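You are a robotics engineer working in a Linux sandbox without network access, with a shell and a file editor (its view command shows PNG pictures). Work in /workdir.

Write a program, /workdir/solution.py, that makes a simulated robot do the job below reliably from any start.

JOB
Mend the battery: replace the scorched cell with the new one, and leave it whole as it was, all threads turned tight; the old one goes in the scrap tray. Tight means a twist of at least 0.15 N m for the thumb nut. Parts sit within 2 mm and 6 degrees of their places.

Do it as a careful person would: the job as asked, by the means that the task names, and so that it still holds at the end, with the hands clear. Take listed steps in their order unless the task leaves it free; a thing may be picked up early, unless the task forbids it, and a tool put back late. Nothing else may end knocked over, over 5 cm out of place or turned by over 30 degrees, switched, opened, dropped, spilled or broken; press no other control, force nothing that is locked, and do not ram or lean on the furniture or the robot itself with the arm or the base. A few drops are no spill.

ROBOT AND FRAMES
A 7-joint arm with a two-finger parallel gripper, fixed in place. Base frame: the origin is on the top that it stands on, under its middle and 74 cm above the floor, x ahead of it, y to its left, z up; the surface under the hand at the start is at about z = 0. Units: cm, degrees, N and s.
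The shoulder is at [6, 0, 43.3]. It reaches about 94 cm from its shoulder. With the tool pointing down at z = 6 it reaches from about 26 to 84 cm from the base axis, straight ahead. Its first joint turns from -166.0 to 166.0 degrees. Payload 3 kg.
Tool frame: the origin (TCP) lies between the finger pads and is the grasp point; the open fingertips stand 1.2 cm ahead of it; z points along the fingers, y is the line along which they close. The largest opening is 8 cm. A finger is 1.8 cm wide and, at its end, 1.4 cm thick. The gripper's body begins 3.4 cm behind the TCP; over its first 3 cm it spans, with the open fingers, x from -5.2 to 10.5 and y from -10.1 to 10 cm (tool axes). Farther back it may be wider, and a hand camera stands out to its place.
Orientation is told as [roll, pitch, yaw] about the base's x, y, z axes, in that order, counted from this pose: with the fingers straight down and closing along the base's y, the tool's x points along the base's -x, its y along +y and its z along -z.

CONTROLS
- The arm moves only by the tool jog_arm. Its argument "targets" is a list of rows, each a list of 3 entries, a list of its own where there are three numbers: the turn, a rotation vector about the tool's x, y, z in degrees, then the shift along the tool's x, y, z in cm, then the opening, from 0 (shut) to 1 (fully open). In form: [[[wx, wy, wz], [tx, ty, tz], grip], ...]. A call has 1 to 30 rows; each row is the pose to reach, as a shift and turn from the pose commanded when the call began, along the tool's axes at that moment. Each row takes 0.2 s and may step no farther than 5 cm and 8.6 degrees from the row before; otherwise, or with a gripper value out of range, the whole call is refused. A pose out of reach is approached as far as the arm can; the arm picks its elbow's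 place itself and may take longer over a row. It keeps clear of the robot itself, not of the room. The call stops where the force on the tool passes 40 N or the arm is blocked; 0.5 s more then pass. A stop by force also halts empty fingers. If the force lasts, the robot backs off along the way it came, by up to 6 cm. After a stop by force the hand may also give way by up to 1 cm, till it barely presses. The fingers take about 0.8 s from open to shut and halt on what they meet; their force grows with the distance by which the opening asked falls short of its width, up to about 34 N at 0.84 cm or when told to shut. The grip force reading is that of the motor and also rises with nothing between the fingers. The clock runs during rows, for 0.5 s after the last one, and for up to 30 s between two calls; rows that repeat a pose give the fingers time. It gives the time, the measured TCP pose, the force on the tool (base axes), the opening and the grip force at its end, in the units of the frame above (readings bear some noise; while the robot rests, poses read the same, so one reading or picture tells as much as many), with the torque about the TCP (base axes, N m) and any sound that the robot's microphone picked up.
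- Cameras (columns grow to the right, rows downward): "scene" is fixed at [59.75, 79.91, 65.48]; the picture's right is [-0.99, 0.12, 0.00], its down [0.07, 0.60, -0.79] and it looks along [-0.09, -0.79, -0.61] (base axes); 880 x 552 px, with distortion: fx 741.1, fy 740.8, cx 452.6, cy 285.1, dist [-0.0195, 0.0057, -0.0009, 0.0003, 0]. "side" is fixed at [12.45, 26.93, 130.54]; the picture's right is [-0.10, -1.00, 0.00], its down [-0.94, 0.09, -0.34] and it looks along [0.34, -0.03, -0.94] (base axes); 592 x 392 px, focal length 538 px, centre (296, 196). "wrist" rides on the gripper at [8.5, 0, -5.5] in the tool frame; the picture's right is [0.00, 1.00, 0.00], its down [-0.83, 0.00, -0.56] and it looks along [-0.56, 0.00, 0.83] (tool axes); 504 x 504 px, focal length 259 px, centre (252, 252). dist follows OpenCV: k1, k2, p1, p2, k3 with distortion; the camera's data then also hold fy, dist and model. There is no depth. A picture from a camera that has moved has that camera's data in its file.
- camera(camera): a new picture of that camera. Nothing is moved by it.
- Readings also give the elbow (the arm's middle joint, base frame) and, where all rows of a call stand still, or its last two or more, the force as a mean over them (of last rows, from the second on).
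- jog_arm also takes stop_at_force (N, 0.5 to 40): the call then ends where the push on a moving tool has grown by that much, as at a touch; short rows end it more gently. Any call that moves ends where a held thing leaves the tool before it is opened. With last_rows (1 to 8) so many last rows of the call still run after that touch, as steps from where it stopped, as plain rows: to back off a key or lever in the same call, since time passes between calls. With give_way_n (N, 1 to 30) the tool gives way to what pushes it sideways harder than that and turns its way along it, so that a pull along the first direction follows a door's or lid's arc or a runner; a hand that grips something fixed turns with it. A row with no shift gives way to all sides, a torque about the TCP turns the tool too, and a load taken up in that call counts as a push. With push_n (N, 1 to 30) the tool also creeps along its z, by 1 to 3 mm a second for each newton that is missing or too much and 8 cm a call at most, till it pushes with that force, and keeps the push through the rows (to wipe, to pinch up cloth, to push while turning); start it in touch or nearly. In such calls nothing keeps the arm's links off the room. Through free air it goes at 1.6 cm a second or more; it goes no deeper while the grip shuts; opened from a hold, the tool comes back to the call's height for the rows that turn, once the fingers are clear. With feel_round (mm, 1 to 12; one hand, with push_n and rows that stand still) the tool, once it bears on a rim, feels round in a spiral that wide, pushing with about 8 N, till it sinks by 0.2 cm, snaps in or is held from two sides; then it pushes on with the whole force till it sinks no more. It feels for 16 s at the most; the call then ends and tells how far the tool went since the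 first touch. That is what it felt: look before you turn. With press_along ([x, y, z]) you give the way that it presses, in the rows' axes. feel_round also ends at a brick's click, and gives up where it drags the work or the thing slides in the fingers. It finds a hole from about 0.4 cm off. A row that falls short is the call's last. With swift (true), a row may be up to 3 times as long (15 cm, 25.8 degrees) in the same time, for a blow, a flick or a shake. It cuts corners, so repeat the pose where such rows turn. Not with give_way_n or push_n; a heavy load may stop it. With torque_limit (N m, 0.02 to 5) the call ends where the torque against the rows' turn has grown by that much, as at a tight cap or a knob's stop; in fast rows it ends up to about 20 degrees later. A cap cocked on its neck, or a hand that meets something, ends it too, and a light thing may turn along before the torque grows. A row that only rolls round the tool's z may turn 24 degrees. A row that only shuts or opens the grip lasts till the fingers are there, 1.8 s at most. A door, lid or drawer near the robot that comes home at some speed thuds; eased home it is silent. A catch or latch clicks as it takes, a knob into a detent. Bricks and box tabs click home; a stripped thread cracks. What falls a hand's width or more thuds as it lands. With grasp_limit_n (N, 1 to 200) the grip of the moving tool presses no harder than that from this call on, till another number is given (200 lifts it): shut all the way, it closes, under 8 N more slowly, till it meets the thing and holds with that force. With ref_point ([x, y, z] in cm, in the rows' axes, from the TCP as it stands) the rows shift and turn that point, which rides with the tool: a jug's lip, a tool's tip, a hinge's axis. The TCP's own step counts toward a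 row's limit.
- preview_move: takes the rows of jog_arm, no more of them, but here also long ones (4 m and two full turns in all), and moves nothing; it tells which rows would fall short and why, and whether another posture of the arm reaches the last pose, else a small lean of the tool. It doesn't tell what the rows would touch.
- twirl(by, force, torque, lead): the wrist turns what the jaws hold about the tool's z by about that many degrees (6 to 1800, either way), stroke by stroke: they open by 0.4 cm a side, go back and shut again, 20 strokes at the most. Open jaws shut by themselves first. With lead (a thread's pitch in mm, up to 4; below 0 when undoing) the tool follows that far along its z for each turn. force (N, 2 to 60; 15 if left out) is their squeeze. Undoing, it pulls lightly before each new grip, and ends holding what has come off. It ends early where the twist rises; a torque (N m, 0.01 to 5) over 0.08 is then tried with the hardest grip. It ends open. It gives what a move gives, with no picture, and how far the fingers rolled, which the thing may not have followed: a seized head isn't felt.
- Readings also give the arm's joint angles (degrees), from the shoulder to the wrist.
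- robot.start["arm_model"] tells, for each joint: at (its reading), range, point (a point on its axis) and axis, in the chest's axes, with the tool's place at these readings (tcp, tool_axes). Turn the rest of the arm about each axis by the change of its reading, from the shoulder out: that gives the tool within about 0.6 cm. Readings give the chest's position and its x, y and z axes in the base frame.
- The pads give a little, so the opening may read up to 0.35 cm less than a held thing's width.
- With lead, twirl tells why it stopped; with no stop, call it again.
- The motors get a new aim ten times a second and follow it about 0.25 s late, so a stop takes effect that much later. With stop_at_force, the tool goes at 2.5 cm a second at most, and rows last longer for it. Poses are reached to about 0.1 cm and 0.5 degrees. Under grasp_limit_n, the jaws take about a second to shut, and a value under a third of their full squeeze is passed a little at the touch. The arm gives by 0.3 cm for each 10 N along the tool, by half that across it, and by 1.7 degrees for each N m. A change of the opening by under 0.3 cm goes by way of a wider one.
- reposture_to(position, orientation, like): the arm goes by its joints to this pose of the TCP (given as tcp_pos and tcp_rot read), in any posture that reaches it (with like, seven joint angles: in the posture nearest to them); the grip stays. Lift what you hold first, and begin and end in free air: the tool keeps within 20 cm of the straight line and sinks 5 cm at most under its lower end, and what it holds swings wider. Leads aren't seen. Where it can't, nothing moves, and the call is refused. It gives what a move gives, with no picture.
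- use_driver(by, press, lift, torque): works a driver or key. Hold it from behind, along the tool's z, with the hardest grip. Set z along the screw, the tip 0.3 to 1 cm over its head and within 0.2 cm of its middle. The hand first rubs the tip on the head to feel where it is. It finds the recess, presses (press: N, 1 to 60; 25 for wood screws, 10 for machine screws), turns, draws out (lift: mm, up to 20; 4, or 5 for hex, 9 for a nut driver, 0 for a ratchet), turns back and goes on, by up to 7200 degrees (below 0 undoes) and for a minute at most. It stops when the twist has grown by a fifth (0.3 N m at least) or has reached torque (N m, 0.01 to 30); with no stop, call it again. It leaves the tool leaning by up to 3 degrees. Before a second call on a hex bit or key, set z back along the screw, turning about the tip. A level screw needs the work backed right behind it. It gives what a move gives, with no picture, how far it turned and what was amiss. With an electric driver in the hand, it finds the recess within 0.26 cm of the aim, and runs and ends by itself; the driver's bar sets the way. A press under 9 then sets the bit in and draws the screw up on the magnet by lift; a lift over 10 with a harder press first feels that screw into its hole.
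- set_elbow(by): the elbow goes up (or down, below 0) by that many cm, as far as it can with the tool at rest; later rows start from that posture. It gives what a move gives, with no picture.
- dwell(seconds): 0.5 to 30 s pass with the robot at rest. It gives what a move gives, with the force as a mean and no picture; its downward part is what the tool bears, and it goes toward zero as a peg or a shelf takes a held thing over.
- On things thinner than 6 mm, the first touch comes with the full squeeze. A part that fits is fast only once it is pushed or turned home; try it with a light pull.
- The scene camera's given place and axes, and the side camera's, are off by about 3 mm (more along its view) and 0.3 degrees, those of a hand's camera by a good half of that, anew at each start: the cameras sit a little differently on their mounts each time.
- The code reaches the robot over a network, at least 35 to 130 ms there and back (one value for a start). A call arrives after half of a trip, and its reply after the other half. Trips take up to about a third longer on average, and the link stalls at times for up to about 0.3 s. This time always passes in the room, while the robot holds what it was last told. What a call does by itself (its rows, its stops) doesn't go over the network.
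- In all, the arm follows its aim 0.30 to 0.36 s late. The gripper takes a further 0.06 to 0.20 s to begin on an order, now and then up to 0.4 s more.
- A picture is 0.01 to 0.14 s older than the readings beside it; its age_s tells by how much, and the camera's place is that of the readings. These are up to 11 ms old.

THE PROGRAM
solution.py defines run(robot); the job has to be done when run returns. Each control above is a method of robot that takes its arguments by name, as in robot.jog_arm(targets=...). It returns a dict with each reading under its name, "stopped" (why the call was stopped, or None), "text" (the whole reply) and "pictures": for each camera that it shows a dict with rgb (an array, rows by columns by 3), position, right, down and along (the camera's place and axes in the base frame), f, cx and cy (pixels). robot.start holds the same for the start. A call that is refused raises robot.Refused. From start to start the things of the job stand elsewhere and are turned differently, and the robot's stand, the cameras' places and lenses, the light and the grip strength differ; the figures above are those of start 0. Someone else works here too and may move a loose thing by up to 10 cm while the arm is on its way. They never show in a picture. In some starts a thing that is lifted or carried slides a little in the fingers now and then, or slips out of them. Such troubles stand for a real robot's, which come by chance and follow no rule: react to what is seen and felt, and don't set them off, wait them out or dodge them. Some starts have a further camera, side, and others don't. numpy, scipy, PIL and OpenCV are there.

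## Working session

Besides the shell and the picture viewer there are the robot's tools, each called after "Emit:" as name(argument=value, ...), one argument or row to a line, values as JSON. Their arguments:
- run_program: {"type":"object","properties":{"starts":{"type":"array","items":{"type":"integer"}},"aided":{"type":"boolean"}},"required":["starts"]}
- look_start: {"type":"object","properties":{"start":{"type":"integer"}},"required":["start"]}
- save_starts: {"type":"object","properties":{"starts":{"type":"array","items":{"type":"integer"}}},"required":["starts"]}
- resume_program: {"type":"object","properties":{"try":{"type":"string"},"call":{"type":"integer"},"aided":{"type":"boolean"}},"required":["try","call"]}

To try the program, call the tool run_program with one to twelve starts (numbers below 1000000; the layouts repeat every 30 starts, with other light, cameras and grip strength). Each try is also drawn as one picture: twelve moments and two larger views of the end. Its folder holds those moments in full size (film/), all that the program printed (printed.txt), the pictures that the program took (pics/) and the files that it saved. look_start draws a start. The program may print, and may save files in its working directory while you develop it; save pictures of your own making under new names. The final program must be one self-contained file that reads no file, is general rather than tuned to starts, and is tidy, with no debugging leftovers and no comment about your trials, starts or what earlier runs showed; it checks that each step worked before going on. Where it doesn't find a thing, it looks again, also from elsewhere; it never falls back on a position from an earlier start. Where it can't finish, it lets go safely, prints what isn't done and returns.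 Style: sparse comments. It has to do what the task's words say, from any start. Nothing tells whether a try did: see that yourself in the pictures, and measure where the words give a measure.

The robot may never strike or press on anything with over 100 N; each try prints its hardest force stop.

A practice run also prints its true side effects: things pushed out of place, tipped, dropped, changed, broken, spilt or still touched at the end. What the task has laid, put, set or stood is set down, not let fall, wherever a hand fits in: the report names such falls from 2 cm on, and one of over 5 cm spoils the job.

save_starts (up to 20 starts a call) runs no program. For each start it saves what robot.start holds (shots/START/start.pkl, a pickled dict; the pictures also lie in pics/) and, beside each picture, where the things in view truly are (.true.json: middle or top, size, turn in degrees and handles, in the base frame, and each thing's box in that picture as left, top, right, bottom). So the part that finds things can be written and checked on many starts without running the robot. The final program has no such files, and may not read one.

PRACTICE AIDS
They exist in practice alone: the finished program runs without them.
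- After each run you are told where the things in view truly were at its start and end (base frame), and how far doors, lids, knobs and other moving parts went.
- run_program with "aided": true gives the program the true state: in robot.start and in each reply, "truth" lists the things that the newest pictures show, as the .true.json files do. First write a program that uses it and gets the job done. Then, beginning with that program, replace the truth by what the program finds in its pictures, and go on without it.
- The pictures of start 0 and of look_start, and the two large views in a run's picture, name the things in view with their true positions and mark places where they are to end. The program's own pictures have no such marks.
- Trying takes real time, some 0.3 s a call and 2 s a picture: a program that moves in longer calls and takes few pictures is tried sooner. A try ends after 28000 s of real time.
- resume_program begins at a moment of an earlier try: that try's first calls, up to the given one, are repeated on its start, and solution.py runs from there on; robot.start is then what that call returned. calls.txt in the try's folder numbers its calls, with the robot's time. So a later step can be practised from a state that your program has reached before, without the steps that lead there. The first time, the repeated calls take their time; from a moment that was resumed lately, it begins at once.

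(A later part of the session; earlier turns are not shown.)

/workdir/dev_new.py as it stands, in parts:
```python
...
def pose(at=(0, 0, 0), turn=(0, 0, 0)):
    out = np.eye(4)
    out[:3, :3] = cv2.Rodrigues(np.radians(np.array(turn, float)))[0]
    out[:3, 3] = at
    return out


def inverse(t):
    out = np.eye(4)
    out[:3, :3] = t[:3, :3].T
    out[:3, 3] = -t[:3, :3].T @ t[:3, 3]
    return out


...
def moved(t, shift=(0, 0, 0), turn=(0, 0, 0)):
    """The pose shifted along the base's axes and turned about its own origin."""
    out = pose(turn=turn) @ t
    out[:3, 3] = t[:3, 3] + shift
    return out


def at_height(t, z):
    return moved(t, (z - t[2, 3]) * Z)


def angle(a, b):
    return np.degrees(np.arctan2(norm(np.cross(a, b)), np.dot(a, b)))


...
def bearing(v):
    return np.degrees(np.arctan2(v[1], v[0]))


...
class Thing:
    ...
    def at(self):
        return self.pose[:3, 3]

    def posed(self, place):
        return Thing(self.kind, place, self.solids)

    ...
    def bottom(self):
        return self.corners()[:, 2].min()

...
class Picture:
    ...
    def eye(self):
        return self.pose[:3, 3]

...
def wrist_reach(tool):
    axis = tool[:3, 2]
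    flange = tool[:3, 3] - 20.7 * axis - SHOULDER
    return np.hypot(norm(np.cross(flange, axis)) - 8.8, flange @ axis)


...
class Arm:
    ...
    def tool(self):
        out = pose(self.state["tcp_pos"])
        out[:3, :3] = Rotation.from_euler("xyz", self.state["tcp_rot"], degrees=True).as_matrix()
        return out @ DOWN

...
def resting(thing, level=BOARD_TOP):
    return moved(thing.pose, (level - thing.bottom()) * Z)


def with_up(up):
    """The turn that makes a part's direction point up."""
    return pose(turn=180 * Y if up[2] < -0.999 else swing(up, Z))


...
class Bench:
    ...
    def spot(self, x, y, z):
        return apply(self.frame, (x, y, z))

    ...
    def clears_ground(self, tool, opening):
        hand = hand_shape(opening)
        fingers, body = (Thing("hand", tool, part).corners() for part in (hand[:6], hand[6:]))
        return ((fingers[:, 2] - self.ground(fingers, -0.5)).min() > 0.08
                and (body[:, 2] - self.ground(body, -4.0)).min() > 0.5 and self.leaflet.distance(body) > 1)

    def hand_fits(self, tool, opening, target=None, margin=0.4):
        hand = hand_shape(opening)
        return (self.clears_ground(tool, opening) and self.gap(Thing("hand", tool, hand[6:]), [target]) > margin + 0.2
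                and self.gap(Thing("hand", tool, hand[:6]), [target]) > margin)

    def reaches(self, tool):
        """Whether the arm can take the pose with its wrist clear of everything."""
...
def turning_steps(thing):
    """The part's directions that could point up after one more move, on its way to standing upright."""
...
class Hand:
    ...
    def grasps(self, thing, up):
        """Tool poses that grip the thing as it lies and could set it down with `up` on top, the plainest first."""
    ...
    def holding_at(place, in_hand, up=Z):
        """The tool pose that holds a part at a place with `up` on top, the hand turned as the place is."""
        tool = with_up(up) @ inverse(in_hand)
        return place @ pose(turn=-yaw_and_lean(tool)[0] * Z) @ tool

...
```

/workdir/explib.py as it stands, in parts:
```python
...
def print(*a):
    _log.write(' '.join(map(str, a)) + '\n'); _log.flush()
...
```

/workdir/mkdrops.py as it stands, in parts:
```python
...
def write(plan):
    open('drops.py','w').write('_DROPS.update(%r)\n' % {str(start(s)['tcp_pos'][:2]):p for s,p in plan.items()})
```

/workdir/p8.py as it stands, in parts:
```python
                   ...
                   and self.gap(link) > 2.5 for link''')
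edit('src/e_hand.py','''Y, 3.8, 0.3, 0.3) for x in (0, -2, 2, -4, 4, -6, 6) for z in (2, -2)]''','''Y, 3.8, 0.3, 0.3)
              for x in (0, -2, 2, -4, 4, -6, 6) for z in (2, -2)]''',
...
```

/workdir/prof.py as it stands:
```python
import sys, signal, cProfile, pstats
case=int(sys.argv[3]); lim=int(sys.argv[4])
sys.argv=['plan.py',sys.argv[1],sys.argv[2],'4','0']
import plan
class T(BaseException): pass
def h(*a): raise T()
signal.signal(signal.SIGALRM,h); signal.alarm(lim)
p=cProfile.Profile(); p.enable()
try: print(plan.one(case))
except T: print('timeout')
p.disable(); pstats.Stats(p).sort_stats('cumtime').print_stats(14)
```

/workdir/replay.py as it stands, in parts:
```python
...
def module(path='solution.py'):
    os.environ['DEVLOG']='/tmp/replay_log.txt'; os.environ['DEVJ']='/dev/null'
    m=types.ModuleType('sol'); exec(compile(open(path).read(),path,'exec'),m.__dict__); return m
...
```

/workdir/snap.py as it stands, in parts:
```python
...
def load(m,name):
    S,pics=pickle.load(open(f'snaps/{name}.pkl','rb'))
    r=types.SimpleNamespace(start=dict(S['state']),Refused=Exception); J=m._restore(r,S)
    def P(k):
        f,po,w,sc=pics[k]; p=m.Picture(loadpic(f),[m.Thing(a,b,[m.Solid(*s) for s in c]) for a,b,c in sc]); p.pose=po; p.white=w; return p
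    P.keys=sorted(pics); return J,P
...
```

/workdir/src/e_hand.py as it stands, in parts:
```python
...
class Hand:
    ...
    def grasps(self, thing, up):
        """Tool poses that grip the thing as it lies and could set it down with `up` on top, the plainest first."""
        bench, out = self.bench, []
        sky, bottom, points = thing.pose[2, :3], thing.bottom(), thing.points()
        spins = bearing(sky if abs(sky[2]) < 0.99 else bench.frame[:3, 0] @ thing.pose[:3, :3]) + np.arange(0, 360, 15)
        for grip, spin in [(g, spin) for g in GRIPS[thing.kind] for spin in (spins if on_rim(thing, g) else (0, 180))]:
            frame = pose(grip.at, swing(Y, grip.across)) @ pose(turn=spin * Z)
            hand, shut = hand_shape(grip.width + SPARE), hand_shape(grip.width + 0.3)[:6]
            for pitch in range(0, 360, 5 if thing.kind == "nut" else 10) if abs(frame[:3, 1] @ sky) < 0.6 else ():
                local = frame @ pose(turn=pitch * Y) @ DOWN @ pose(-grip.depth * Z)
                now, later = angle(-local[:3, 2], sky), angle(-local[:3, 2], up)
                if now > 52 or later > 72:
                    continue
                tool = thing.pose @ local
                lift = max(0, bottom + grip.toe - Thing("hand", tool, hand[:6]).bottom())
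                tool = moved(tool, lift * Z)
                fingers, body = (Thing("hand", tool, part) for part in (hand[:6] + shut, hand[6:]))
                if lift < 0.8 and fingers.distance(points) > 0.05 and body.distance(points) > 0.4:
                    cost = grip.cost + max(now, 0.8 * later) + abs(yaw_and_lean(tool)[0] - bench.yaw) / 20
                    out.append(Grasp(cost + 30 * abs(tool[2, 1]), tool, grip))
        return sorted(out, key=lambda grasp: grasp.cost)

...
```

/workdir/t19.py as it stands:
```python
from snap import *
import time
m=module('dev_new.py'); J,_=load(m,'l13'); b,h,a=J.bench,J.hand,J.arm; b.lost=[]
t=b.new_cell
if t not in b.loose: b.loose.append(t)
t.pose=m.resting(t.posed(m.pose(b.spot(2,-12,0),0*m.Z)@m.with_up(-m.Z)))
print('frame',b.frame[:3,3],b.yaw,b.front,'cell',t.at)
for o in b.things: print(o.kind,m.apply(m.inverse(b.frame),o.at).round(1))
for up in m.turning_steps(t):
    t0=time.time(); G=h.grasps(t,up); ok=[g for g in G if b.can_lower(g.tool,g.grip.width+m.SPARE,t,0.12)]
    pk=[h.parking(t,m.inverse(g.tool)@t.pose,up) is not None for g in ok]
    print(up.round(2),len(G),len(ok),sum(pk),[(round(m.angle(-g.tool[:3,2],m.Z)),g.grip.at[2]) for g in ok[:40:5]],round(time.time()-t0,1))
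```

```bash
cd /workdir && kill -- -$(cat /tmp/bash_jobs.1000/ff926f7c60f8/pid); cat /tmp/bash_jobs.1000/ff926f7c60f8/stdout; sed -i 's/    pk=\[.*/    pk=[]/' t19.py; OMP_NUM_THREADS=1 timeout 100 python3 -u t19.py; sed -n 870,895p dev_new.py
```

```text
frame [49.18 21.57  0.  ] 45.146545665948864 1.0 cell [59.1  14.52  4.65]
jig [ 0. -0.  0.]
holder [-0. -0.  0.]
cover [ 0.  13.5  4.7]
nut [12.  -8.9  2.1]
nut [12.   6.   2.1]
tray [-21.8  -5.1   2.7]
new cell [  2.  -12.    4.6]
ring [19.1 -9.1  2.1]
ring [19.1 -2.1  2.1]
plate [22.  13.4  1.5]
cell [-4.3 -0.   5. ]
cell [-2.1 -0.   5. ]
old cell [-22.5  -4.9   2.7]
cell [ 2.1 -0.   5. ]
cell [ 4.3 -0.   5. ]
[0. 1. 0.] 189 24 0 [(30, 0), (30, -1.3), (30, -2.6), (30, -2.6), (20, -2.6)] 1.5
[-0.5   0.87  0.  ] 189 15 0 [(30, 0), (40, -2.6), (30, -1.3)] 1.1
[-0.87  0.5   0.  ] 189 7 0 [(30, 0), (30, -2.6)] 0.7
[-1.  0.  0.] 189 3 0 [(20, -1.3)] 0.6
[-0.87 -0.5   0.  ] 189 8 0 [(20, -1.3), (20, -2.6)] 0.7
[-0.5  -0.87  0.  ] 189 8 0 [(30, -1.3), (20, -2.6)] 0.6
[-0. -1.  0.] 189 4 0 [(30, -1.3)] 0.6
[ 0.5  -0.87  0.  ] 189 6 0 [(30, -2.6), (30, -2.6)] 0.8
[ 0.87 -0.5   0.  ] 189 20 0 [(30, 0), (20, -1.3), (40, -2.6), (30, -2.6)] 1.1
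[ 1. -0.  0.] 189 30 0 [(30, 0), (40, -2.6), (30, -2.6), (30, -1.3), (30, -2.6), (30, -2.6)] 1.4
[0.87 0.5  0.  ] 189 29 0 [(30, 0), (30, -1.3), (30, -1.3), (30, -2.6), (20, -1.3), (20, -2.6)] 1.6
[0.5  0.87 0.  ] 189 30 0 [(30, 0), (30, -1.3), (40, -2.6), (30, -2.6), (20, -1.3), (40, -2.6)] 1.6
[-0.  0. -1.] 768 135 0 [(0, 0), (0, -1.3), (0, -1.3), (0, -2.6), (10, -1.3), (10, -1.3), (10, -1.3), (10, -1.3)] 4.3
                self.travel(tool)
                return [self.look()]
        return []

    def look_on(self):
        return [self.look(camera) for camera in self.fixed_cameras]

    # -- clearance

    def gap(self, thing, left_out=()):
        """The room around a thing. A full hand cannot search, so lost things then count where they were last seen."""
        points = np.vstack([t.points() for t in self.others(self.held, *left_out) + (self.lost if self.held else [])])
        return thing.distance(points[norm(points - thing.at, axis=1) < 19])

    def stands_free(self, thing):
        return tilt(thing) < 7 and thing.bottom() < BOARD_TOP + 0.2 and self.gap(thing, [thing]) > 0.9

    def clears_ground(self, tool, opening):
        hand = hand_shape(opening)
        fingers, body = (Thing("hand", tool, part).corners() for part in (hand[:6], hand[6:]))
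        return ((fingers[:, 2] - self.ground(fingers, -0.5)).min() > 0.08
                and (body[:, 2] - self.ground(body, -4.0)).min() > 0.5 and self.leaflet.distance(body) > 1)

    def hand_fits(self, tool, opening, target=None, margin=0.4):
        hand = hand_shape(opening)
        return (self.clears_ground(tool, opening) and self.gap(Thing("hand", tool, hand[6:]), [target]) > margin + 0.2
```

```bash
cd /workdir && python3 - <<'EOF'
p='src/e_hand.py'; s=open(p).read()
s=s.replace("if now > 52 or later > 72:","if now > steepest or later > 72:")
s=s.replace("""        spins = bearing(sky if""","""        steepest = 62 if thing.kind == "new cell" and sky[2] < -0.9 else 52
        spins = bearing(sky if""")
open(p,'w').write(s)
EOF
cat mk.sh; bash mk.sh && cp solution.py dev_new.py && cp final_045.py solution.py
export OMP_NUM_THREADS=1 V=1; (python3 prof.py dev_new.py "new cell" 1 120 | cut -c1-130 > /tmp/a.txt &  python3 prof.py dev_new.py "new cell" 2 120 | cut -c1-130 > /tmp/b.txt; wait); cat /tmp/a.txt /tmp/b.txt
```

```text
cd /workdir; cat src/[a-y]_*.py > solution.py; if [ "$1" != final ]; then cat src/z_dev.py >> solution.py; fi; if [ "$1" = drops ]; then cat drops.py >> solution.py; fi; python3 -c "import ast;ast.parse(open('/workdir/solution.py').read())"
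l13 [  2. -12.] up [ 0. -0. -1.]
['180'] [  2.  -10.5   4.6] [-0. -0. -1.] 49
['180', '180'] [  2.  -10.5   4.6] [-0. -0. -1.] 95
timeout
         100445164 function calls (100433315 primitive calls) in 119.710 seconds

   Ordered by: cumulative time
   List reduced from 1716 to 14 due to restriction <14>

   ncalls  tottime  percall  cumtime  percall filename:lineno(function)
        1    0.000    0.000  120.000  120.000 /workdir/plan.py:6(one)
        3    0.000    0.000  118.219   39.406 dev_new.py:1573(tidy)
        3    0.000    0.000  118.218   39.406 dev_new.py:1537(shift)
       41    0.004    0.000  100.126    2.442 /workdir/plan.py:18(pick)
       41    0.052    0.001  100.122    2.442 dev_new.py:1248(choose_grasp)
    41803    0.113    0.000   65.847    0.002 dev_new.py:907(can_lower)
    82934    0.072    0.000   52.465    0.001 {built-in method builtins.all}
    45779    2.808    0.000   49.152    0.001 dev_new.py:879(gap)
   115261   10.910    0.000   47.144    0.000 dev_new.py:166(distance)
    80842    0.142    0.000   43.368    0.001 dev_new.py:909(<genexpr>)
    44244    0.167    0.000   42.311    0.001 dev_new.py:893(hand_fits)
      486    0.120    0.000   40.031    0.082 dev_new.py:1288(parking)
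       49    1.816    0.037   37.217    0.760 dev_new.py:1225(grasps)
  2174173   34.331    0.000   34.331    0.000 {method 'reduce' of 'numpy.ufunc' objects}


l29 [4. 6.] up [ 0.  0. -1.]
['180'] [12.   1.5  4.6] [-0.  0. -1.] 78
timeout
         83819085 function calls (83807237 primitive calls) in 119.759 seconds

   Ordered by: cumulative time
   List reduced from 1716 to 14 due to restriction <14>

   ncalls  tottime  percall  cumtime  percall filename:lineno(function)
        1    0.001    0.001  120.000  120.000 /workdir/plan.py:6(one)
        2    0.000    0.000  118.707   59.354 dev_new.py:1573(tidy)
        2    0.000    0.000  118.706   59.353 dev_new.py:1537(shift)
       28    0.002    0.000  103.532    3.698 /workdir/plan.py:18(pick)
       28    0.050    0.002  103.530    3.697 dev_new.py:1248(choose_grasp)
    35419    0.100    0.000   81.471    0.002 dev_new.py:907(can_lower)
    66939    0.061    0.000   64.879    0.001 {built-in method builtins.all}
    46289    3.071    0.000   60.595    0.001 dev_new.py:879(gap)
    64710    0.132    0.000   56.592    0.001 dev_new.py:909(<genexpr>)
    36708    0.158    0.000   55.663    0.002 dev_new.py:893(hand_fits)
    99959   11.923    0.000   55.328    0.001 dev_new.py:166(distance)
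  1904579   41.692    0.000   41.692    0.000 {method 'reduce' of 'numpy.ufunc' objects}
      738    0.085    0.000   37.775    0.051 dev_new.py:1288(parking)
   533733    0.223    0.000   26.272    0.000 {method 'max' of 'numpy.ndarray' objects}
```

```bash
cd /workdir && cat > t19.py <<'EOF'
from snap import *
import time
m=module('dev_new.py'); J,_=load(m,'l13'); b,h,a=J.bench,J.hand,J.arm; b.lost=[]
t=b.new_cell
if t not in b.loose: b.loose.append(t)
t.pose=m.resting(t.posed(m.pose(b.spot(2,-12,0),0*m.Z)@m.with_up(-m.Z)))
for up in m.turning_steps(t)[:-1]:
    G=[g for g in h.grasps(t,up) if m.angle(-g.tool[:3,2],m.Z)>45 and g.grip.at[2]<-2]
    out=[]
    for g in G:
        op=g.grip.width+m.SPARE; ih=m.inverse(g.tool)@t.pose
        level=h.holding_at(np.eye(4),ih,up); level=m.moved(level,(m.BOARD_TOP-t.posed(level@ih).bottom())*m.Z)
        if abs(g.tool[2,1])<0.05: out.append((round(m.angle(-g.tool[:3,2],m.Z)),round(g.tool[2,0],1),int(all(21.5 < m.wrist_reach(m.at_height(g.tool, z)) < 70.5 for z in (g.tool[2, 3], 12, 19))),int(b.clears_ground(g.tool,op)),int(b.hand_fits(g.tool,op,t,0.12)),int(b.reaches(g.tool)),int(b.clears_ground(b.frame@level,op))))
    print(up.round(2),out)
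EOF
OMP_NUM_THREADS=1 timeout 100 python3 -u t19.py; cat src/f_job.py
```

```text
[0. 1. 0.] [(50, np.float64(0.8), 1, 0, 0, 1, 0), (50, np.float64(0.8), 1, 0, 0, 1, 0), (50, np.float64(0.8), 1, 1, 0, 1, 0), (50, np.float64(0.8), 1, 1, 1, 0, 0), (50, np.float64(0.8), 1, 1, 0, 0, 0), (50, np.float64(0.8), 1, 1, 0, 0, 0), (50, np.float64(0.8), 1, 1, 0, 0, 0), (50, np.float64(-0.8), 1, 0, 0, 0, 0), (50, np.float64(0.8), 1, 0, 0, 1, 0), (50, np.float64(-0.8), 1, 0, 0, 0, 0), (50, np.float64(-0.8), 1, 0, 0, 0, 0), (50, np.float64(-0.8), 1, 0, 0, 0, 0), (50, np.float64(-0.8), 1, 0, 0, 0, 0), (50, np.float64(-0.8), 1, 0, 0, 0, 0), (50, np.float64(-0.8), 1, 0, 0, 0, 0), (50, np.float64(0.8), 1, 1, 1, 0, 0), (50, np.float64(-0.8), 1, 0, 0, 0, 0), (60, np.float64(0.9), 1, 0, 0, 1, 0), (60, np.float64(0.9), 1, 0, 0, 1, 0), (60, np.float64(0.9), 0, 0, 0, 1, 0), (60, np.float64(0.9), 1, 1, 0, 1, 0), (50, np.float64(-0.8), 1, 0, 0, 1, 0), (60, np.float64(0.9), 1, 1, 0, 0, 0), (60, np.float64(0.9), 1, 1, 0, 0, 0), (60, np.float64(0.9), 1, 1, 0, 0, 0), (60, np.float64(-0.9), 1, 0, 0, 0, 0), (60, np.float64(0.9), 1, 1, 0, 0, 0), (60, np.float64(-0.9), 1, 0, 0, 0, 0), (60, np.float64(0.9), 1, 1, 0, 0, 0), (60, np.float64(-0.9), 1, 0, 0, 0, 0), (60, np.float64(-0.9), 1, 0, 0, 0, 0), (60, np.float64(-0.9), 1, 0, 0, 0, 0), (60, np.float64(-0.9), 1, 0, 0, 0, 0), (60, np.float64(-0.9), 0, 0, 0, 1, 0), (60, np.float64(-0.9), 1, 0, 0, 0, 0), (60, np.float64(-0.9), 1, 0, 0, 0, 0)]
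[-0.5   0.87  0.  ] [(50, np.float64(0.8), 1, 0, 0, 1, 0), (50, np.float64(0.8), 1, 0, 0, 1, 0), (50, np.float64(0.8), 1, 0, 0, 1, 0), (50, np.float64(0.8), 1, 1, 0, 1, 0), (50, np.float64(0.8), 1, 0, 0, 0, 0), (50, np.float64(0.8), 1, 1, 1, 0, 0), (50, np.float64(0.8), 1, 1, 0, 0, 0), (50, np.float64(-0.8), 1, 0, 0, 0, 0), (50, np.float64(0.8), 1, 0, 0, 0, 0), (50, np.float64(-0.8), 1, 0, 0, 0, 0), (50, np.float64(-0.8), 1, 0, 0, 0, 0), (50, np.float64(-0.8), 1, 0, 0, 0, 0), (50, np.float64(0.8), 1, 1, 0, 0, 0), (50, np.float64(-0.8), 1, 0, 0, 1, 0), (50, np.float64(-0.8), 1, 0, 0, 0, 0), (50, np.float64(-0.8), 1, 0, 0, 0, 0), (50, np.float64(-0.8), 1, 0, 0, 0, 0), (60, np.float64(0.9), 1, 0, 0, 1, 0), (50, np.float64(-0.8), 1, 0, 0, 0, 0), (60, np.float64(0.9), 1, 0, 0, 1, 0), (60, np.float64(0.9), 0, 0, 0, 1, 0), (60, np.float64(0.9), 1, 1, 0, 1, 0), (60, np.float64(0.9), 0, 0, 0, 0, 0), (60, np.float64(0.9), 1, 1, 0, 0, 0), (60, np.float64(0.9), 0, 0, 0, 0, 0), (60, np.float64(0.9), 1, 1, 0, 0, 0), (60, np.float64(0.9), 1, 1, 0, 0, 0), (60, np.float64(-0.9), 1, 0, 0, 0, 0), (60, np.float64(-0.9), 1, 0, 0, 0, 0), (60, np.float64(-0.9), 0, 0, 0, 0, 0), (60, np.float64(-0.9), 1, 0, 0, 0, 0), (60, np.float64(-0.9), 0, 0, 0, 0, 0), (60, np.float64(-0.9), 1, 0, 0, 0, 0), (60, np.float64(-0.9), 0, 0, 0, 1, 0), (60, np.float64(-0.9), 1, 0, 0, 0, 0), (60, np.float64(-0.9), 1, 0, 0, 0, 0)]
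[-0.87  0.5   0.  ] [(50, np.float64(0.8), 1, 0, 0, 1, 0), (50, np.float64(0.8), 1, 0, 0, 1, 0), (50, np.float64(0.8), 1, 0, 0, 1, 0), (50, np.float64(0.8), 1, 1, 0, 1, 0), (50, np.float64(0.8), 1, 0, 0, 0, 0), (50, np.float64(0.8), 1, 0, 0, 0, 0), (50, np.float64(0.8), 1, 0, 0, 0, 0), (50, np.float64(-0.8), 1, 0, 0, 0, 0), (50, np.float64(0.8), 1, 1, 1, 0, 0), (50, np.float64(-0.8), 1, 0, 0, 0, 0), (50, np.float64(-0.8), 1, 0, 0, 0, 0), (50, np.float64(-0.8), 1, 0, 0, 0, 0), (50, np.float64(0.8), 1, 0, 0, 0, 0), (50, np.float64(-0.8), 1, 0, 0, 1, 0), (50, np.float64(-0.8), 1, 0, 0, 0, 0), (50, np.float64(-0.8), 1, 0, 0, 0, 0), (50, np.float64(-0.8), 1, 0, 0, 0, 0), (60, np.float64(0.9), 1, 0, 0, 1, 0), (60, np.float64(0.9), 1, 0, 0, 1, 0), (60, np.float64(0.9), 0, 0, 0, 1, 0), (50, np.float64(-0.8), 1, 0, 0, 0, 0), (60, np.float64(0.9), 1, 1, 0, 1, 0), (60, np.float64(0.9), 0, 0, 0, 0, 0), (60, np.float64(0.9), 1, 1, 0, 0, 0), (60, np.float64(0.9), 0, 0, 0, 0, 0), (60, np.float64(0.9), 1, 0, 0, 0, 0), (60, np.float64(0.9), 1, 0, 0, 0, 0), (60, np.float64(-0.9), 1, 0, 0, 0, 0), (60, np.float64(-0.9), 1, 0, 0, 0, 0), (60, np.float64(-0.9), 0, 0, 0, 0, 0), (60, np.float64(-0.9), 1, 0, 0, 0, 0), (60, np.float64(-0.9), 0, 0, 0, 0, 0), (60, np.float64(-0.9), 1, 0, 0, 0, 0), (60, np.float64(-0.9), 0, 0, 0, 1, 0), (60, np.float64(-0.9), 1, 0, 0, 0, 0), (60, np.float64(-0.9), 1, 0, 0, 0, 0)]
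[-1.  0.  0.] [(50, np.float64(0.8), 1, 0, 0, 1, 0), (50, np.float64(0.8), 1, 0, 0, 1, 0), (50, np.float64(0.8), 1, 0, 0, 0, 0), (50, np.float64(0.8), 1, 0, 0, 0, 0), (50, np.float64(0.8), 1, 0, 0, 0, 0), (50, np.float64(0.8), 1, 0, 0, 0, 0), (50, np.float64(0.8), 1, 0, 0, 0, 0), (50, np.float64(-0.8), 1, 0, 0, 0, 0), (50, np.float64(0.8), 1, 0, 0, 1, 0), (50, np.float64(-0.8), 1, 0, 0, 0, 0), (50, np.float64(-0.8), 1, 0, 0, 0, 0), (50, np.float64(-0.8), 1, 0, 0, 0, 0), (50, np.float64(-0.8), 1, 0, 0, 0, 0), (50, np.float64(-0.8), 1, 0, 0, 0, 0), (50, np.float64(-0.8), 1, 0, 0, 1, 0), (50, np.float64(-0.8), 1, 0, 0, 0, 0), (50, np.float64(0.8), 1, 0, 0, 0, 0), (60, np.float64(0.9), 1, 0, 0, 1, 0), (60, np.float64(0.9), 1, 0, 0, 1, 0), (60, np.float64(0.9), 0, 0, 0, 1, 0), (60, np.float64(0.9), 0, 0, 0, 0, 0), (60, np.float64(0.9), 0, 0, 0, 0, 0), (60, np.float64(0.9), 1, 0, 0, 0, 0), (60, np.float64(0.9), 1, 0, 0, 0, 0), (60, np.float64(-0.9), 1, 0, 0, 0, 0), (50, np.float64(-0.8), 1, 0, 0, 0, 0), (60, np.float64(0.9), 1, 0, 0, 0, 0), (60, np.float64(-0.9), 1, 0, 0, 0, 0), (60, np.float64(0.9), 1, 0, 0, 0, 0), (60, np.float64(-0.9), 1, 0, 0, 0, 0), (60, np.float64(-0.9), 1, 0, 0, 0, 0), (60, np.float64(-0.9), 0, 0, 0, 0, 0), (60, np.float64(-0.9), 0, 0, 0, 0, 0), (60, np.float64(-0.9), 0, 0, 0, 1, 0), (60, np.float64(-0.9), 1, 0, 0, 0, 0), (60, np.float64(-0.9), 1, 0, 0, 0, 0)]
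[-0.87 -0.5   0.  ] [(50, np.float64(0.8), 1, 0, 0, 0, 0), (50, np.float64(0.8), 1, 0, 0, 0, 0), (50, np.float64(0.8), 1, 0, 0, 0, 0), (50, np.float64(-0.8), 1, 0, 0, 0, 0), (50, np.float64(0.8), 1, 0, 0, 0, 0), (50, np.float64(-0.8), 1, 0, 0, 0, 0), (50, np.float64(0.8), 1, 0, 0, 0, 0), (50, np.float64(-0.8), 1, 0, 0, 0, 0), (50, np.float64(0.8), 1, 0, 0, 1, 0), (50, np.float64(0.8), 1, 0, 0, 0, 0), (50, np.float64(-0.8), 1, 0, 0, 0, 0), (50, np.float64(0.8), 1, 0, 0, 0, 0), (50, np.float64(-0.8), 1, 0, 0, 0, 0), (50, np.float64(-0.8), 1, 0, 0, 0, 0), (50, np.float64(-0.8), 1, 0, 0, 0, 0), (50, np.float64(-0.8), 1, 0, 0, 0, 0), (50, np.float64(0.8), 1, 0, 0, 0, 0), (60, np.float64(0.9), 0, 0, 0, 1, 0), (60, np.float64(0.9), 0, 0, 0, 0, 0), (60, np.float64(0.9), 0, 0, 0, 0, 0), (60, np.float64(-0.9), 1, 0, 0, 0, 0), (50, np.float64(-0.8), 1, 0, 0, 1, 0), (60, np.float64(0.9), 1, 0, 0, 0, 0), (60, np.float64(-0.9), 1, 0, 0, 0, 0), (60, np.float64(0.9), 1, 0, 0, 0, 0), (60, np.float64(-0.9), 1, 0, 0, 0, 0), (60, np.float64(0.9), 1, 0, 0, 0, 0), (60, np.float64(-0.9), 1, 0, 0, 0, 0), (60, np.float64(0.9), 1, 0, 0, 0, 0), (60, np.float64(-0.9), 1, 0, 0, 0, 0), (60, np.float64(0.9), 1, 0, 0, 0, 0), (60, np.float64(-0.9), 1, 0, 0, 0, 0), (60, np.float64(0.9), 1, 0, 0, 0, 0), (60, np.float64(-0.9), 0, 0, 0, 0, 0), (60, np.float64(-0.9), 0, 0, 0, 0, 0), (60, np.float64(-0.9), 0, 0, 0, 1, 0)]
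[-0.5  -0.87  0.  ] [(50, np.float64(-0.8), 1, 0, 0, 0, 0), (50, np.float64(-0.8), 1, 0, 0, 0, 0), (50, np.float64(0.8), 1, 0, 0, 0, 0), (50, np.float64(-0.8), 1, 0, 0, 0, 0), (50, np.float64(0.8), 1, 0, 0, 0, 0), (50, np.float64(-0.8), 1, 0, 0, 0, 0), (50, np.float64(0.8), 1, 0, 0, 0, 0), (50, np.float64(-0.8), 1, 0, 0, 0, 0), (50, np.float64(-0.8), 1, 0, 0, 1, 0), (50, np.float64(0.8), 1, 0, 0, 0, 0), (50, np.float64(-0.8), 1, 0, 0, 0, 0), (50, np.float64(0.8), 1, 0, 0, 0, 0), (50, np.float64(-0.8), 1, 0, 0, 0, 0), (50, np.float64(0.8), 1, 0, 0, 0, 0), (50, np.float64(0.8), 1, 0, 0, 0, 0), (50, np.float64(0.8), 1, 0, 0, 0, 0), (60, np.float64(-0.9), 1, 0, 0, 0, 0), (50, np.float64(-0.8), 1, 0, 0, 0, 0), (60, np.float64(-0.9), 1, 0, 0, 0, 0), (50, np.float64(0.8), 1, 0, 0, 0, 0), (60, np.float64(0.9), 0, 0, 0, 0, 0), (60, np.float64(-0.9), 1, 0, 0, 0, 0), (60, np.float64(0.9), 1, 0, 0, 0, 0), (60, np.float64(-0.9), 1, 0, 0, 0, 0), (60, np.float64(0.9), 1, 0, 0, 0, 0), (60, np.float64(-0.9), 1, 0, 0, 0, 0), (60, np.float64(0.9), 1, 0, 0, 0, 0), (60, np.float64(-0.9), 1, 0, 0, 0, 0), (60, np.float64(0.9), 1, 0, 0, 0, 0), (60, np.float64(-0.9), 1, 0, 0, 0, 0), (60, np.float64(0.9), 1, 0, 0, 0, 0), (60, np.float64(-0.9), 1, 0, 0, 0, 0), (60, np.float64(0.9), 1, 0, 0, 0, 0), (60, np.float64(-0.9), 0, 0, 0, 0, 0), (60, np.float64(0.9), 1, 0, 0, 0, 0), (60, np.float64(0.9), 1, 0, 0, 0, 0)]
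[-0. -1.  0.] [(50, np.float64(-0.8), 1, 0, 0, 0, 0), (50, np.float64(-0.8), 1, 0, 0, 1, 0), (50, np.float64(-0.8), 1, 0, 0, 0, 0), (50, np.float64(-0.8), 1, 0, 0, 0, 0), (50, np.float64(-0.8), 1, 0, 0, 0, 0), (50, np.float64(-0.8), 1, 0, 0, 0, 0), (50, np.float64(0.8), 1, 0, 0, 0, 0), (50, np.float64(-0.8), 1, 0, 0, 0, 0), (50, np.float64(-0.8), 1, 0, 0, 0, 0), (50, np.float64(0.8), 1, 0, 0, 0, 0), (50, np.float64(0.8), 1, 0, 0, 0, 0), (50, np.float64(0.8), 1, 0, 0, 0, 0), (50, np.float64(0.8), 1, 0, 0, 0, 0), (50, np.float64(0.8), 1, 0, 0, 0, 0), (50, np.float64(0.8), 1, 0, 0, 0, 0), (50, np.float64(0.8), 1, 0, 0, 0, 0), (50, np.float64(-0.8), 1, 0, 0, 0, 0), (60, np.float64(-0.9), 1, 0, 0, 0, 0), (60, np.float64(-0.9), 1, 0, 0, 0, 0), (60, np.float64(-0.9), 1, 0, 0, 0, 0), (60, np.float64(-0.9), 1, 0, 0, 0, 0), (50, np.float64(0.8), 1, 0, 0, 0, 0), (60, np.float64(-0.9), 1, 0, 0, 0, 0), (60, np.float64(-0.9), 1, 0, 0, 0, 0), (60, np.float64(0.9), 1, 0, 0, 0, 0), (60, np.float64(-0.9), 1, 0, 0, 0, 0), (60, np.float64(0.9), 1, 0, 0, 0, 0), (60, np.float64(-0.9), 1, 0, 0, 0, 0), (60, np.float64(0.9), 1, 0, 0, 0, 0), (60, np.float64(-0.9), 1, 0, 0, 0, 0), (60, np.float64(0.9), 1, 0, 0, 0, 0), (60, np.float64(0.9), 1, 0, 0, 0, 0), (60, np.float64(0.9), 1, 0, 0, 0, 0), (60, np.float64(0.9), 1, 0, 0, 0, 0), (60, np.float64(0.9), 1, 0, 0, 0, 0), (60, np.float64(0.9), 1, 0, 0, 0, 0)]
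[ 0.5  -0.87  0.  ] [(50, np.float64(-0.8), 1, 0, 0, 0, 0), (50, np.float64(-0.8), 1, 0, 0, 1, 0), (50, np.float64(-0.8), 1, 0, 0, 0, 0), (50, np.float64(-0.8), 1, 0, 0, 0, 0), (50, np.float64(-0.8), 1, 0, 0, 0, 0), (50, np.float64(-0.8), 1, 0, 0, 0, 0), (50, np.float64(-0.8), 1, 0, 0, 0, 0), (50, np.float64(0.8), 1, 0, 0, 0, 0), (50, np.float64(-0.8), 1, 0, 0, 0, 0), (50, np.float64(0.8), 1, 0, 0, 0, 0), (50, np.float64(0.8), 1, 0, 0, 0, 0), (50, np.float64(0.8), 1, 1, 0, 0, 0), (50, np.float64(-0.8), 1, 0, 0, 0, 0), (50, np.float64(0.8), 1, 0, 0, 0, 0), (50, np.float64(0.8), 1, 0, 0, 0, 0), (50, np.float64(0.8), 1, 0, 0, 0, 0), (50, np.float64(0.8), 1, 0, 0, 0, 0), (60, np.float64(-0.9), 1, 0, 0, 0, 0), (50, np.float64(0.8), 1, 1, 1, 0, 0), (60, np.float64(-0.9), 1, 0, 0, 0, 0), (60, np.float64(-0.9), 1, 0, 0, 0, 0), (60, np.float64(-0.9), 1, 0, 0, 0, 0), (60, np.float64(-0.9), 1, 0, 0, 0, 0), (60, np.float64(-0.9), 1, 0, 0, 0, 0), (60, np.float64(-0.9), 1, 0, 0, 0, 0), (60, np.float64(-0.9), 1, 0, 0, 0, 0), (60, np.float64(-0.9), 1, 0, 0, 0, 0), (60, np.float64(0.9), 1, 0, 0, 0, 0), (60, np.float64(0.9), 1, 0, 0, 0, 0), (60, np.float64(0.9), 1, 0, 0, 0, 0), (60, np.float64(0.9), 1, 1, 0, 0, 0), (60, np.float64(0.9), 1, 0, 0, 0, 0), (60, np.float64(0.9), 1, 1, 0, 0, 0), (60, np.float64(0.9), 1, 0, 0, 0, 0), (60, np.float64(0.9), 1, 0, 0, 0, 0), (60, np.float64(0.9), 1, 0, 0, 0, 0)]
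[ 0.87 -0.5   0.  ] [(50, np.float64(-0.8), 1, 0, 0, 0, 0), (50, np.float64(-0.8), 1, 0, 0, 1, 0), (50, np.float64(-0.8), 1, 0, 0, 0, 0), (50, np.float64(-0.8), 1, 0, 0, 0, 0), (50, np.float64(-0.8), 1, 0, 0, 0, 0), (50, np.float64(-0.8), 1, 0, 0, 0, 0), (50, np.float64(-0.8), 1, 0, 0, 0, 0), (50, np.float64(0.8), 1, 1, 0, 0, 0), (50, np.float64(-0.8), 1, 0, 0, 0, 0), (50, np.float64(0.8), 1, 1, 1, 0, 0), (50, np.float64(0.8), 1, 0, 0, 0, 0), (50, np.float64(0.8), 1, 1, 0, 0, 0), (50, np.float64(-0.8), 1, 0, 0, 0, 0), (50, np.float64(0.8), 1, 0, 0, 0, 0), (50, np.float64(0.8), 1, 0, 0, 0, 0), (50, np.float64(0.8), 1, 0, 0, 0, 0), (50, np.float64(0.8), 1, 1, 1, 0, 0), (60, np.float64(-0.9), 1, 0, 0, 0, 0), (60, np.float64(-0.9), 1, 0, 0, 0, 0), (60, np.float64(-0.9), 1, 0, 0, 0, 0), (50, np.float64(0.8), 1, 0, 0, 0, 0), (60, np.float64(-0.9), 1, 0, 0, 0, 0), (60, np.float64(-0.9), 1, 0, 0, 0, 0), (60, np.float64(-0.9), 1, 0, 0, 0, 0), (60, np.float64(-0.9), 1, 0, 0, 0, 0), (60, np.float64(-0.9), 1, 0, 0, 0, 0), (60, np.float64(-0.9), 1, 0, 0, 0, 0), (60, np.float64(0.9), 1, 1, 0, 0, 0), (60, np.float64(0.9), 1, 1, 0, 0, 0), (60, np.float64(0.9), 1, 0, 0, 0, 0), (60, np.float64(0.9), 1, 1, 0, 0, 0), (60, np.float64(0.9), 1, 0, 0, 0, 0), (60, np.float64(0.9), 1, 1, 0, 0, 0), (60, np.float64(0.9), 1, 0, 0, 0, 0), (60, np.float64(0.9), 1, 0, 0, 0, 0), (60, np.float64(0.9), 1, 0, 0, 0, 0)]
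[ 1. -0.  0.] [(50, np.float64(-0.8), 1, 0, 0, 0, 0), (50, np.float64(-0.8), 1, 0, 0, 0, 0), (50, np.float64(-0.8), 1, 0, 0, 0, 0), (50, np.float64(-0.8), 1, 0, 0, 0, 0), (50, np.float64(-0.8), 1, 0, 0, 0, 0), (50, np.float64(-0.8), 1, 0, 0, 0, 0), (50, np.float64(0.8), 1, 1, 0, 0, 0), (50, np.float64(-0.8), 1, 0, 0, 0, 0), (50, np.float64(-0.8), 1, 0, 0, 1, 0), (50, np.float64(0.8), 1, 1, 1, 0, 0), (50, np.float64(0.8), 1, 1, 0, 0, 0), (50, np.float64(0.8), 1, 1, 1, 0, 0), (50, np.float64(0.8), 1, 1, 0, 0, 0), (50, np.float64(0.8), 1, 1, 0, 0, 0), (50, np.float64(0.8), 1, 0, 0, 0, 0), (50, np.float64(0.8), 1, 0, 0, 0, 0), (50, np.float64(-0.8), 1, 0, 0, 0, 0), (60, np.float64(-0.9), 1, 0, 0, 0, 0), (60, np.float64(-0.9), 1, 0, 0, 0, 0), (60, np.float64(-0.9), 1, 0, 0, 0, 0), (60, np.float64(-0.9), 1, 0, 0, 0, 0), (60, np.float64(-0.9), 1, 0, 0, 0, 0), (50, np.float64(0.8), 1, 0, 0, 0, 0), (60, np.float64(-0.9), 1, 0, 0, 0, 0), (60, np.float64(0.9), 1, 1, 0, 0, 0), (60, np.float64(-0.9), 1, 0, 0, 0, 0), (60, np.float64(0.9), 1, 1, 0, 0, 0), (60, np.float64(-0.9), 1, 0, 0, 0, 0), (60, np.float64(0.9), 1, 1, 0, 0, 0), (60, np.float64(-0.9), 1, 0, 0, 0, 0), (60, np.float64(0.9), 1, 1, 0, 0, 0), (60, np.float64(0.9), 1, 1, 0, 0, 0), (60, np.float64(0.9), 1, 1, 0, 0, 0), (60, np.float64(0.9), 1, 0, 0, 0, 0), (60, np.float64(0.9), 1, 0, 0, 0, 0), (60, np.float64(0.9), 1, 0, 0, 0, 0)]
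[0.87 0.5  0.  ] [(50, np.float64(-0.8), 1, 0, 0, 0, 0), (50, np.float64(-0.8), 1, 0, 0, 0, 0), (50, np.float64(0.8), 1, 1, 0, 0, 0), (50, np.float64(-0.8), 1, 0, 0, 0, 0), (50, np.float64(0.8), 1, 1, 0, 0, 0), (50, np.float64(-0.8), 1, 0, 0, 0, 0), (50, np.float64(0.8), 1, 1, 0, 0, 0), (50, np.float64(-0.8), 1, 0, 0, 0, 0), (50, np.float64(-0.8), 1, 0, 0, 0, 0), (50, np.float64(0.8), 1, 1, 1, 0, 0), (50, np.float64(-0.8), 1, 0, 0, 0, 0), (50, np.float64(0.8), 1, 1, 0, 0, 0), (50, np.float64(-0.8), 1, 0, 0, 0, 0), (50, np.float64(0.8), 1, 1, 1, 0, 0), (50, np.float64(0.8), 1, 1, 1, 0, 0), (50, np.float64(0.8), 1, 1, 0, 0, 0), (50, np.float64(-0.8), 1, 0, 0, 0, 0), (60, np.float64(-0.9), 1, 0, 0, 0, 0), (60, np.float64(-0.9), 1, 0, 0, 0, 0), (60, np.float64(0.9), 1, 1, 0, 0, 0), (60, np.float64(-0.9), 1, 0, 0, 0, 0), (50, np.float64(0.8), 1, 0, 0, 0, 0), (60, np.float64(0.9), 1, 1, 0, 0, 0), (60, np.float64(-0.9), 1, 0, 0, 0, 0), (60, np.float64(0.9), 1, 1, 0, 0, 0), (60, np.float64(-0.9), 1, 0, 0, 0, 0), (60, np.float64(0.9), 1, 1, 0, 0, 0), (60, np.float64(-0.9), 1, 0, 0, 0, 0), (60, np.float64(0.9), 1, 1, 0, 0, 0), (60, np.float64(-0.9), 1, 0, 0, 0, 0), (60, np.float64(0.9), 1, 1, 0, 0, 0), (60, np.float64(-0.9), 1, 0, 0, 0, 0), (60, np.float64(0.9), 1, 1, 0, 0, 0), (60, np.float64(-0.9), 1, 0, 0, 0, 0), (60, np.float64(0.9), 1, 1, 0, 0, 0), (60, np.float64(0.9), 1, 0, 0, 0, 0)]
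< truncated lines 12-48 >
...lace no longer counts as loose."""
        bench, seat = self.bench, self.seat(thing)
        if thing in bench.lost and norm((thing.at - seat[:3, 3])[:2]) < 8:
            self.check_seat(thing, seat, max(map(headroom, bench.lost)))
        bench.find_lost()
        if thing in bench.loose and self.on_seat(thing, thing.pose):
            self.note_seated(thing, thing.pose)

    def check_seat(self, thing, expected, height=0):
        """Looks from two sides whether a part sits in its place; till that is seen, it counts as lost."""
        bench = self.bench
        bench.lose(thing)
        over = at_height(expected, max(height, OVER_PACK + 1))[:3, 3]
        pictures = [bench.look_from(over, bench.yaw + turn) for turn in (90, 0)]
        place, quality = refine(thing.posed(expected), pictures, bench.others(thing), (0.15, 0.15, 0.3, 3, 3, 3))
        # Against the black holder, the charred cell shows by its edges alone.
        shown = quality > 0.58 if thing is self.old_cell else bench.evidence(thing, pictures).share(place) > 0.55
        if shown and quality > 0.45 and self.on_seat(thing, place):
            self.note_seated(thing, place)

    def survey(self):
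        bench = self.bench
        bench.survey()
        self.seats = dict(zip(bench.nuts, (-STUD_X, STUD_X)))
        self.plate = Thing("plate", bench.frame @ pose(SEAT["plate"] * Z))
        self.cells = [Thing("cell", bench.frame @ pose((i * WELL_PITCH, 0, SEAT["cell"]))) for i in range(-2, 3)]
        bench.things += [self.plate] + self.cells

    # -- taking apart

    def spin(self, nut, until, **options):
        """Twirls a nut on its stud till the robot reports the given end. Returns how far the fingers rolled."""
        if self.hand.reach_for(nut) is None:
            raise Failure("the hand cannot get at a thumb nut")
        rolled = 0
        for _ in range(6):
            stopped = self.arm.call("twirl", force=TWIRL_N, **options)
            rolled += self.arm.state.get("fingers rolled", 0)
            if until in stopped:
                return rolled
        self.arm.jaws(GRIPS["nut"][0].width + SPARE)
        self.bench.lose(nut)
        raise Setback("a thumb nut does not follow its thread")

    def unscrew(self, nut):
        grip = GRIPS["nut"][0]
        self.spin(nut, "come off", by=-1800, lead=-THREAD_MM)
        nut.pose = at_height(nut.pose, self.arm.tool[2, 3] - grip.at[2] - grip.depth)
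        self.hand.take(nut, grip)
        self.hand.lift()

    def remove(self, thing):
        """Takes a part off the pack and stands it on the board, upright and free."""
        bench, hand = self.bench, self.hand
        for _ in range(6):
            self.find_lost(thing)
            if thing.kind == "nut" and thing not in bench.loose:
                self.unscrew(thing)
                hand.park()
            elif bench.stands_free(thing) or not hand.tidy(thing):
                break
        if thing not in bench.loose:
            raise Failure(f"the hand cannot get at the {thing.kind}")

    def find_scorched(self):
        """The scorched cell is the one whose sleeve is not green; the others alternate, which tells its way up."""
        bench = self.bench
        for x, side in itertools.product((0, 2), (bench.front, -bench.front)):
            picture = bench.look_from(bench.spot(x, 0, OVER_PACK), bench.yaw - 90 * side)
            sleeve = [(across, 0.8 * side, z) for across in (-0.3, 0, 0.3) for z in np.arange(0, 2.9, 0.2)]
            green = [sample(picture.mask("green"), picture.project(apply(cell.pose, sleeve))[None]).mean()
                     for cell in self.cells]
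            first, second = np.argsort(green)[:2]
            if green[second] - green[first] > 0.25:
                break
        else:
            raise Failure("no cell looks scorched")
        self.old_cell = self.cells[first]
        self.old_cell.kind, self.old_cell.solids = "old cell", SHAPES["old cell"]
        self.seats[self.old_cell] = self.seats[bench.new_cell] = (first - 2) * WELL_PITCH
        votes = [white_ring(cell, [picture]) * (-1) ** abs(i - first)
                 for i, cell in enumerate(self.cells) if i != first]
        bench.polarity = -1 if sum(votes) < -1 else 1

    def tray_place(self, in_hand, slopes=ANY_SLOPE):
        """A tool pose that lays the old cell in the tray as flat as the hand can, or None."""
        bench, cell = self.bench, self.old_cell
        if bench.tray in bench.lost:
            return None
        slant = np.degrees(np.arctan2(in_hand[0, 2], -in_hand[2, 2]))
        options, opening, shifts = [], opening_for(cell, in_hand) + 0.1, (0, -1.2, 1.2, -2.5, 2.5)
        for steep, side, turn, shift in itertools.product(slopes, (1, -1), range(0, 360, 30), shifts):
            lean = (side * steep - slant) % 180 - 90
            cost = (110 if steep == 50 else steep) + 0.5 * abs(lean)
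            cost += 12 * abs(np.sin(np.radians(turn))) + 2 * abs(shift)
            if abs(lean) < 65:
                options.append((cost, lean, turn, shift))
        for _, lean, turn, shift in sorted(options):
            tool = pose(turn=turn * Z) @ DOWN @ pose(turn=-lean * Y)
            load = cell.posed(tool @ in_hand)
            tool = moved(tool, (shift - load.at[0], -load.at[1], TRAY_FLOOR - load.bottom()))
            inside = (abs(cell.posed(tool @ in_hand).corners()[:, :2]) < (4.9, 3.3)).all()
            tool = at_height(bench.tray.pose, bench.tray.bottom() - BOARD_TOP) @ tool
            if (inside and bench.can_lower(tool, opening, cell, 0.1)
                    and bench.hand_fits(moved(tool, 0.5 * Z), opening, cell, 0.5)):
                return tool
        return None

    def pick_old_cell(self, slopes):
        cell = self.old_cell
        return self.hand.pick(cell, cell.pose[2, :3], lambda in_hand: self.tray_place(in_hand, slopes) is not None)

    def in_tray(self):
        return self.bench.in_tray(self.old_cell.at) and self.old_cell.bottom() < self.bench.tray.at[2] - 0.2

    def scrap(self):
        bench, hand, cell = self.bench, self.hand, self.old_cell
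        for _ in range(6):
            self.find_lost(cell)
            if bench.recheck([bench.look(), bench.look("scene")]):
                self.find_lost(cell)
            done = self.laid_down and self.in_tray()
            if not done and (self.pick_old_cell(LYING) or self.pick_old_cell(ANY_SLOPE)):
                hand.set_down(self.tray_place)
                self.laid_down = True
                bench.lose(cell)
                self.arm.call("dwell", seconds=2)
            elif self.in_tray():
                bench.release(cell)
                return
            elif not hand.tidy(cell):
                raise Failure("the hand cannot get at the old cell")
        raise Failure("the old cell does not stay in the tray")

    # -- putting together

    def find_studs(self):
        bench = self.bench
        pictures = [bench.look_from(bench.spot(x, 0, OVER_PACK), bench.yaw + turn)
                    for x, turn in ((0, -90), (0, 0), (9, 0))]
        place, quality = refine(bench.holder.posed(bench.frame), pictures, bench.others(bench.holder),
                                (0.06, 0.06, 0.001, 0.001, 0.001, 0.4), spans=(4, 2.5, 2))
        if quality > 0.5:
            bench.holder.pose = place

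    def seating(self, thing, in_hand):
        seat = self.seat(thing)
        return self.hand.holding_at(seat, in_hand) if thing.kind in ROUND else seat @ inverse(in_hand)

    def can_seat(self, thing, in_hand):
        tool = self.seating(thing, in_hand)
        return (norm(yaw_and_lean(tool)[1]) < (3 if thing.kind == "nut" else 25) and in_hand[2, 3] > 0.4
                and self.bench.can_lower(tool, opening_for(thing, in_hand), thing, 0.1))

    def insert(self):
        """Lowers the held part onto its seat; where it meets a rim instead, tries again a little to the side."""
        arm, bench, hand = self.arm, self.bench, self.hand
        thing = bench.held
        entry, seat = ENTRIES[thing.kind], self.seat(thing)
        rests = THREAD_LENGTH if thing.kind == "nut" else 0

        def tool_at(height, offset=(0, 0)):
            return moved(self.seating(thing, bench.in_hand), seat[:3, :3] @ (*offset, height))

        def mouth():
            return apply(inverse(seat) @ arm.tool @ bench.in_hand, entry.mouth * Z) - entry.mouth * Z

        hand.check_load()
        bench.travel(tool_at(entry.clear + 2.0))
        hand.check_load()
        if entry.clear > entry.meets:
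            arm.settle(tool_at(entry.clear + 0.6))
            if not any(arm.creep(tool_at(entry.meets + 0.6), 3.5) for _ in range(2)):
                raise Setback("it does not go in")
        odds = 1 / (1 + ((OFFSETS / (0.13, 0.09)) ** 2).sum(1)) ** 1.5
        hover = entry.meets + 0.4
        for _ in range(14):
            if thing.kind != "new cell":
                hand.check_load()
            offset = OFFSETS[odds.argmax()]
            arm.settle(tool_at(hover, offset), apply(bench.in_hand, entry.mouth * Z))
            for height, force, step in ((entry.meets - 0.5, 4, 0.1), (0.4, 6, 0.3), (-0.8, 5, 0.12)):
                target = tool_at(height, offset)
                if target[2, 3] < arm.aim[2, 3] and not arm.creep(target, force, step):
                    if mouth()[2] < rests + 0.15 or not arm.creep(target, force + 2, step):
                        break
            if thing.kind == "new cell" and abs(mouth()[2] - entry.meets) < 0.6:
                arm.follow([arm.aim] * 2, push_n=6, feel_round=4, press_along=(-arm.aim[2, :3]).tolist())
                arm.aim = arm.tool
            if mouth()[2] < entry.home:
                return
            odds *= 1 - 0.97 * np.exp(-(norm(OFFSETS - mouth()[:2], axis=1) / entry.leeway) ** 4)
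            hover = max(entry.meets, mouth()[2]) + 0.4
            arm.creep(at_height(arm.aim, tool_at(hover + 0.1)[2, 3]), 10)
        raise Setback("it does not go in")

    def start_thread(self):
        """Gives the held nut its first turn, unless it has shifted between the pads and needs a new grip for that."""
        arm, bench, grip = self.arm, self.bench, GRIPS["nut"][0]
        if norm(apply(bench.in_hand, grip.at) - grip.depth * Z) < 0.25 and norm(yaw_and_lean(arm.tool)[1]) < 2:
            bench.held = arm.held_width = None
            arm.call("twirl", by=360, force=TWIRL_N, lead=THREAD_MM)

    def refit(self, thing):
        arm, bench, hand = self.arm, self.bench, self.hand
        for _ in range(10):
            self.find_lost(thing)
            if thing not in bench.loose:
                return
            if tilt(thing) < 45:
                self.find_studs()
            if not hand.pick(thing, Z, lambda in_hand: self.can_seat(thing, in_hand)):
                if not hand.tidy(thing):
                    raise Failure(f"the hand cannot get at the {thing.kind}")
                continue
            self.insert()
            thing.pose = at_height(self.seat(thing), (arm.tool @ bench.in_hand)[2, 3])
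            bench.lose(thing)
            if thing.kind == "nut":
                self.start_thread()
            hand.let_go()
            self.check_seat(thing, thing.pose)
        raise Failure(f"the {thing.kind} does not stay in its place")

    def tighten(self, nut):
        rolled = self.spin(nut, "torque asked for", by=1800, lead=THREAD_MM, torque=TIGHTEN_NM)
        self.hand.let_go()
        self.check_seat(nut, self.seat(nut))
        self.find_lost(nut)
        return rolled

    def screw_on(self, nut):
        for _ in range(4):
            self.refit(nut)
            rolled = self.tighten(nut)
            if nut not in self.bench.loose and (rolled > 1200 or nut.at[2] < SEAT["nut"] + 0.25):
                return
            # A nut that goes tight while it is still high is cocked: start it anew.
            self.remove(nut)
        raise Failure("a thumb nut does not run down its thread")

    def leave(self):
        bench = self.bench
        self.check_seat(bench.cover, bench.cover.pose)
        self.find_lost(bench.cover)
        bench.travel(tool_pose(within_reach(bench.spot(0, 0, 28)), bench.yaw))
        if bench.cover in bench.loose:
            raise Failure("the cover does not sit right")

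    # -- the whole

    def steps(self):
        bench = self.bench
        return [
            ("find the battery, the new cell and the tray", self.survey),
            ("take off the first thumb nut", lambda: self.remove(bench.nuts[0])),
            ("take off the second thumb nut", lambda: self.remove(bench.nuts[1])),
            ("take off the cover", lambda: self.remove(bench.cover)),
            ("take off the contact plate", lambda: self.remove(self.plate)),
            ("find the scorched cell", self.find_scorched),
            ("put the scorched cell in the scrap tray", self.scrap),
            ("put in the new cell", lambda: self.refit(bench.new_cell)),
            ("put back the contact plate", lambda: self.refit(self.plate)),
            ("put back the cover", lambda: self.refit(bench.cover)),
            ("screw the first thumb nut tight", lambda: self.screw_on(bench.nuts[0])),
            ("screw the second thumb nut tight", lambda: self.screw_on(bench.nuts[1])),
            ("check that the first thumb nut is still tight", lambda: self.tighten(bench.nuts[0])),
            ("check the cover and stand clear", self.leave),
        ]

    def persist(self, step):
        last = None
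        for attempt in range(12):
            try:
                if attempt:
                    self.hand.recover()
                step()
                return
            except Setback as why:
                last = why
        raise Failure(str(last))

    def mend(self):
        """Does the job; returns the steps that are not done."""
        steps, undone = self.steps(), []
        for i, (name, step) in enumerate(steps):
            try:
                self.persist(step)
            except Failure as why:
                print(f"Could not {name}: {why}.")
                self.hand.give_up()
                # With the old cell out of its well, the pack can still be put together.
                if step != self.scrap or self.old_cell not in self.bench.loose:
                    return undone + [name for name, _ in steps[i:]]
                self.bench.release(self.old_cell)
                undone.append(name)
        return undone


def run(robot):
    undone = Job(robot).mend()
    print("Not done: " + "; ".join(undone) + "." if undone else "The battery is mended.")
```

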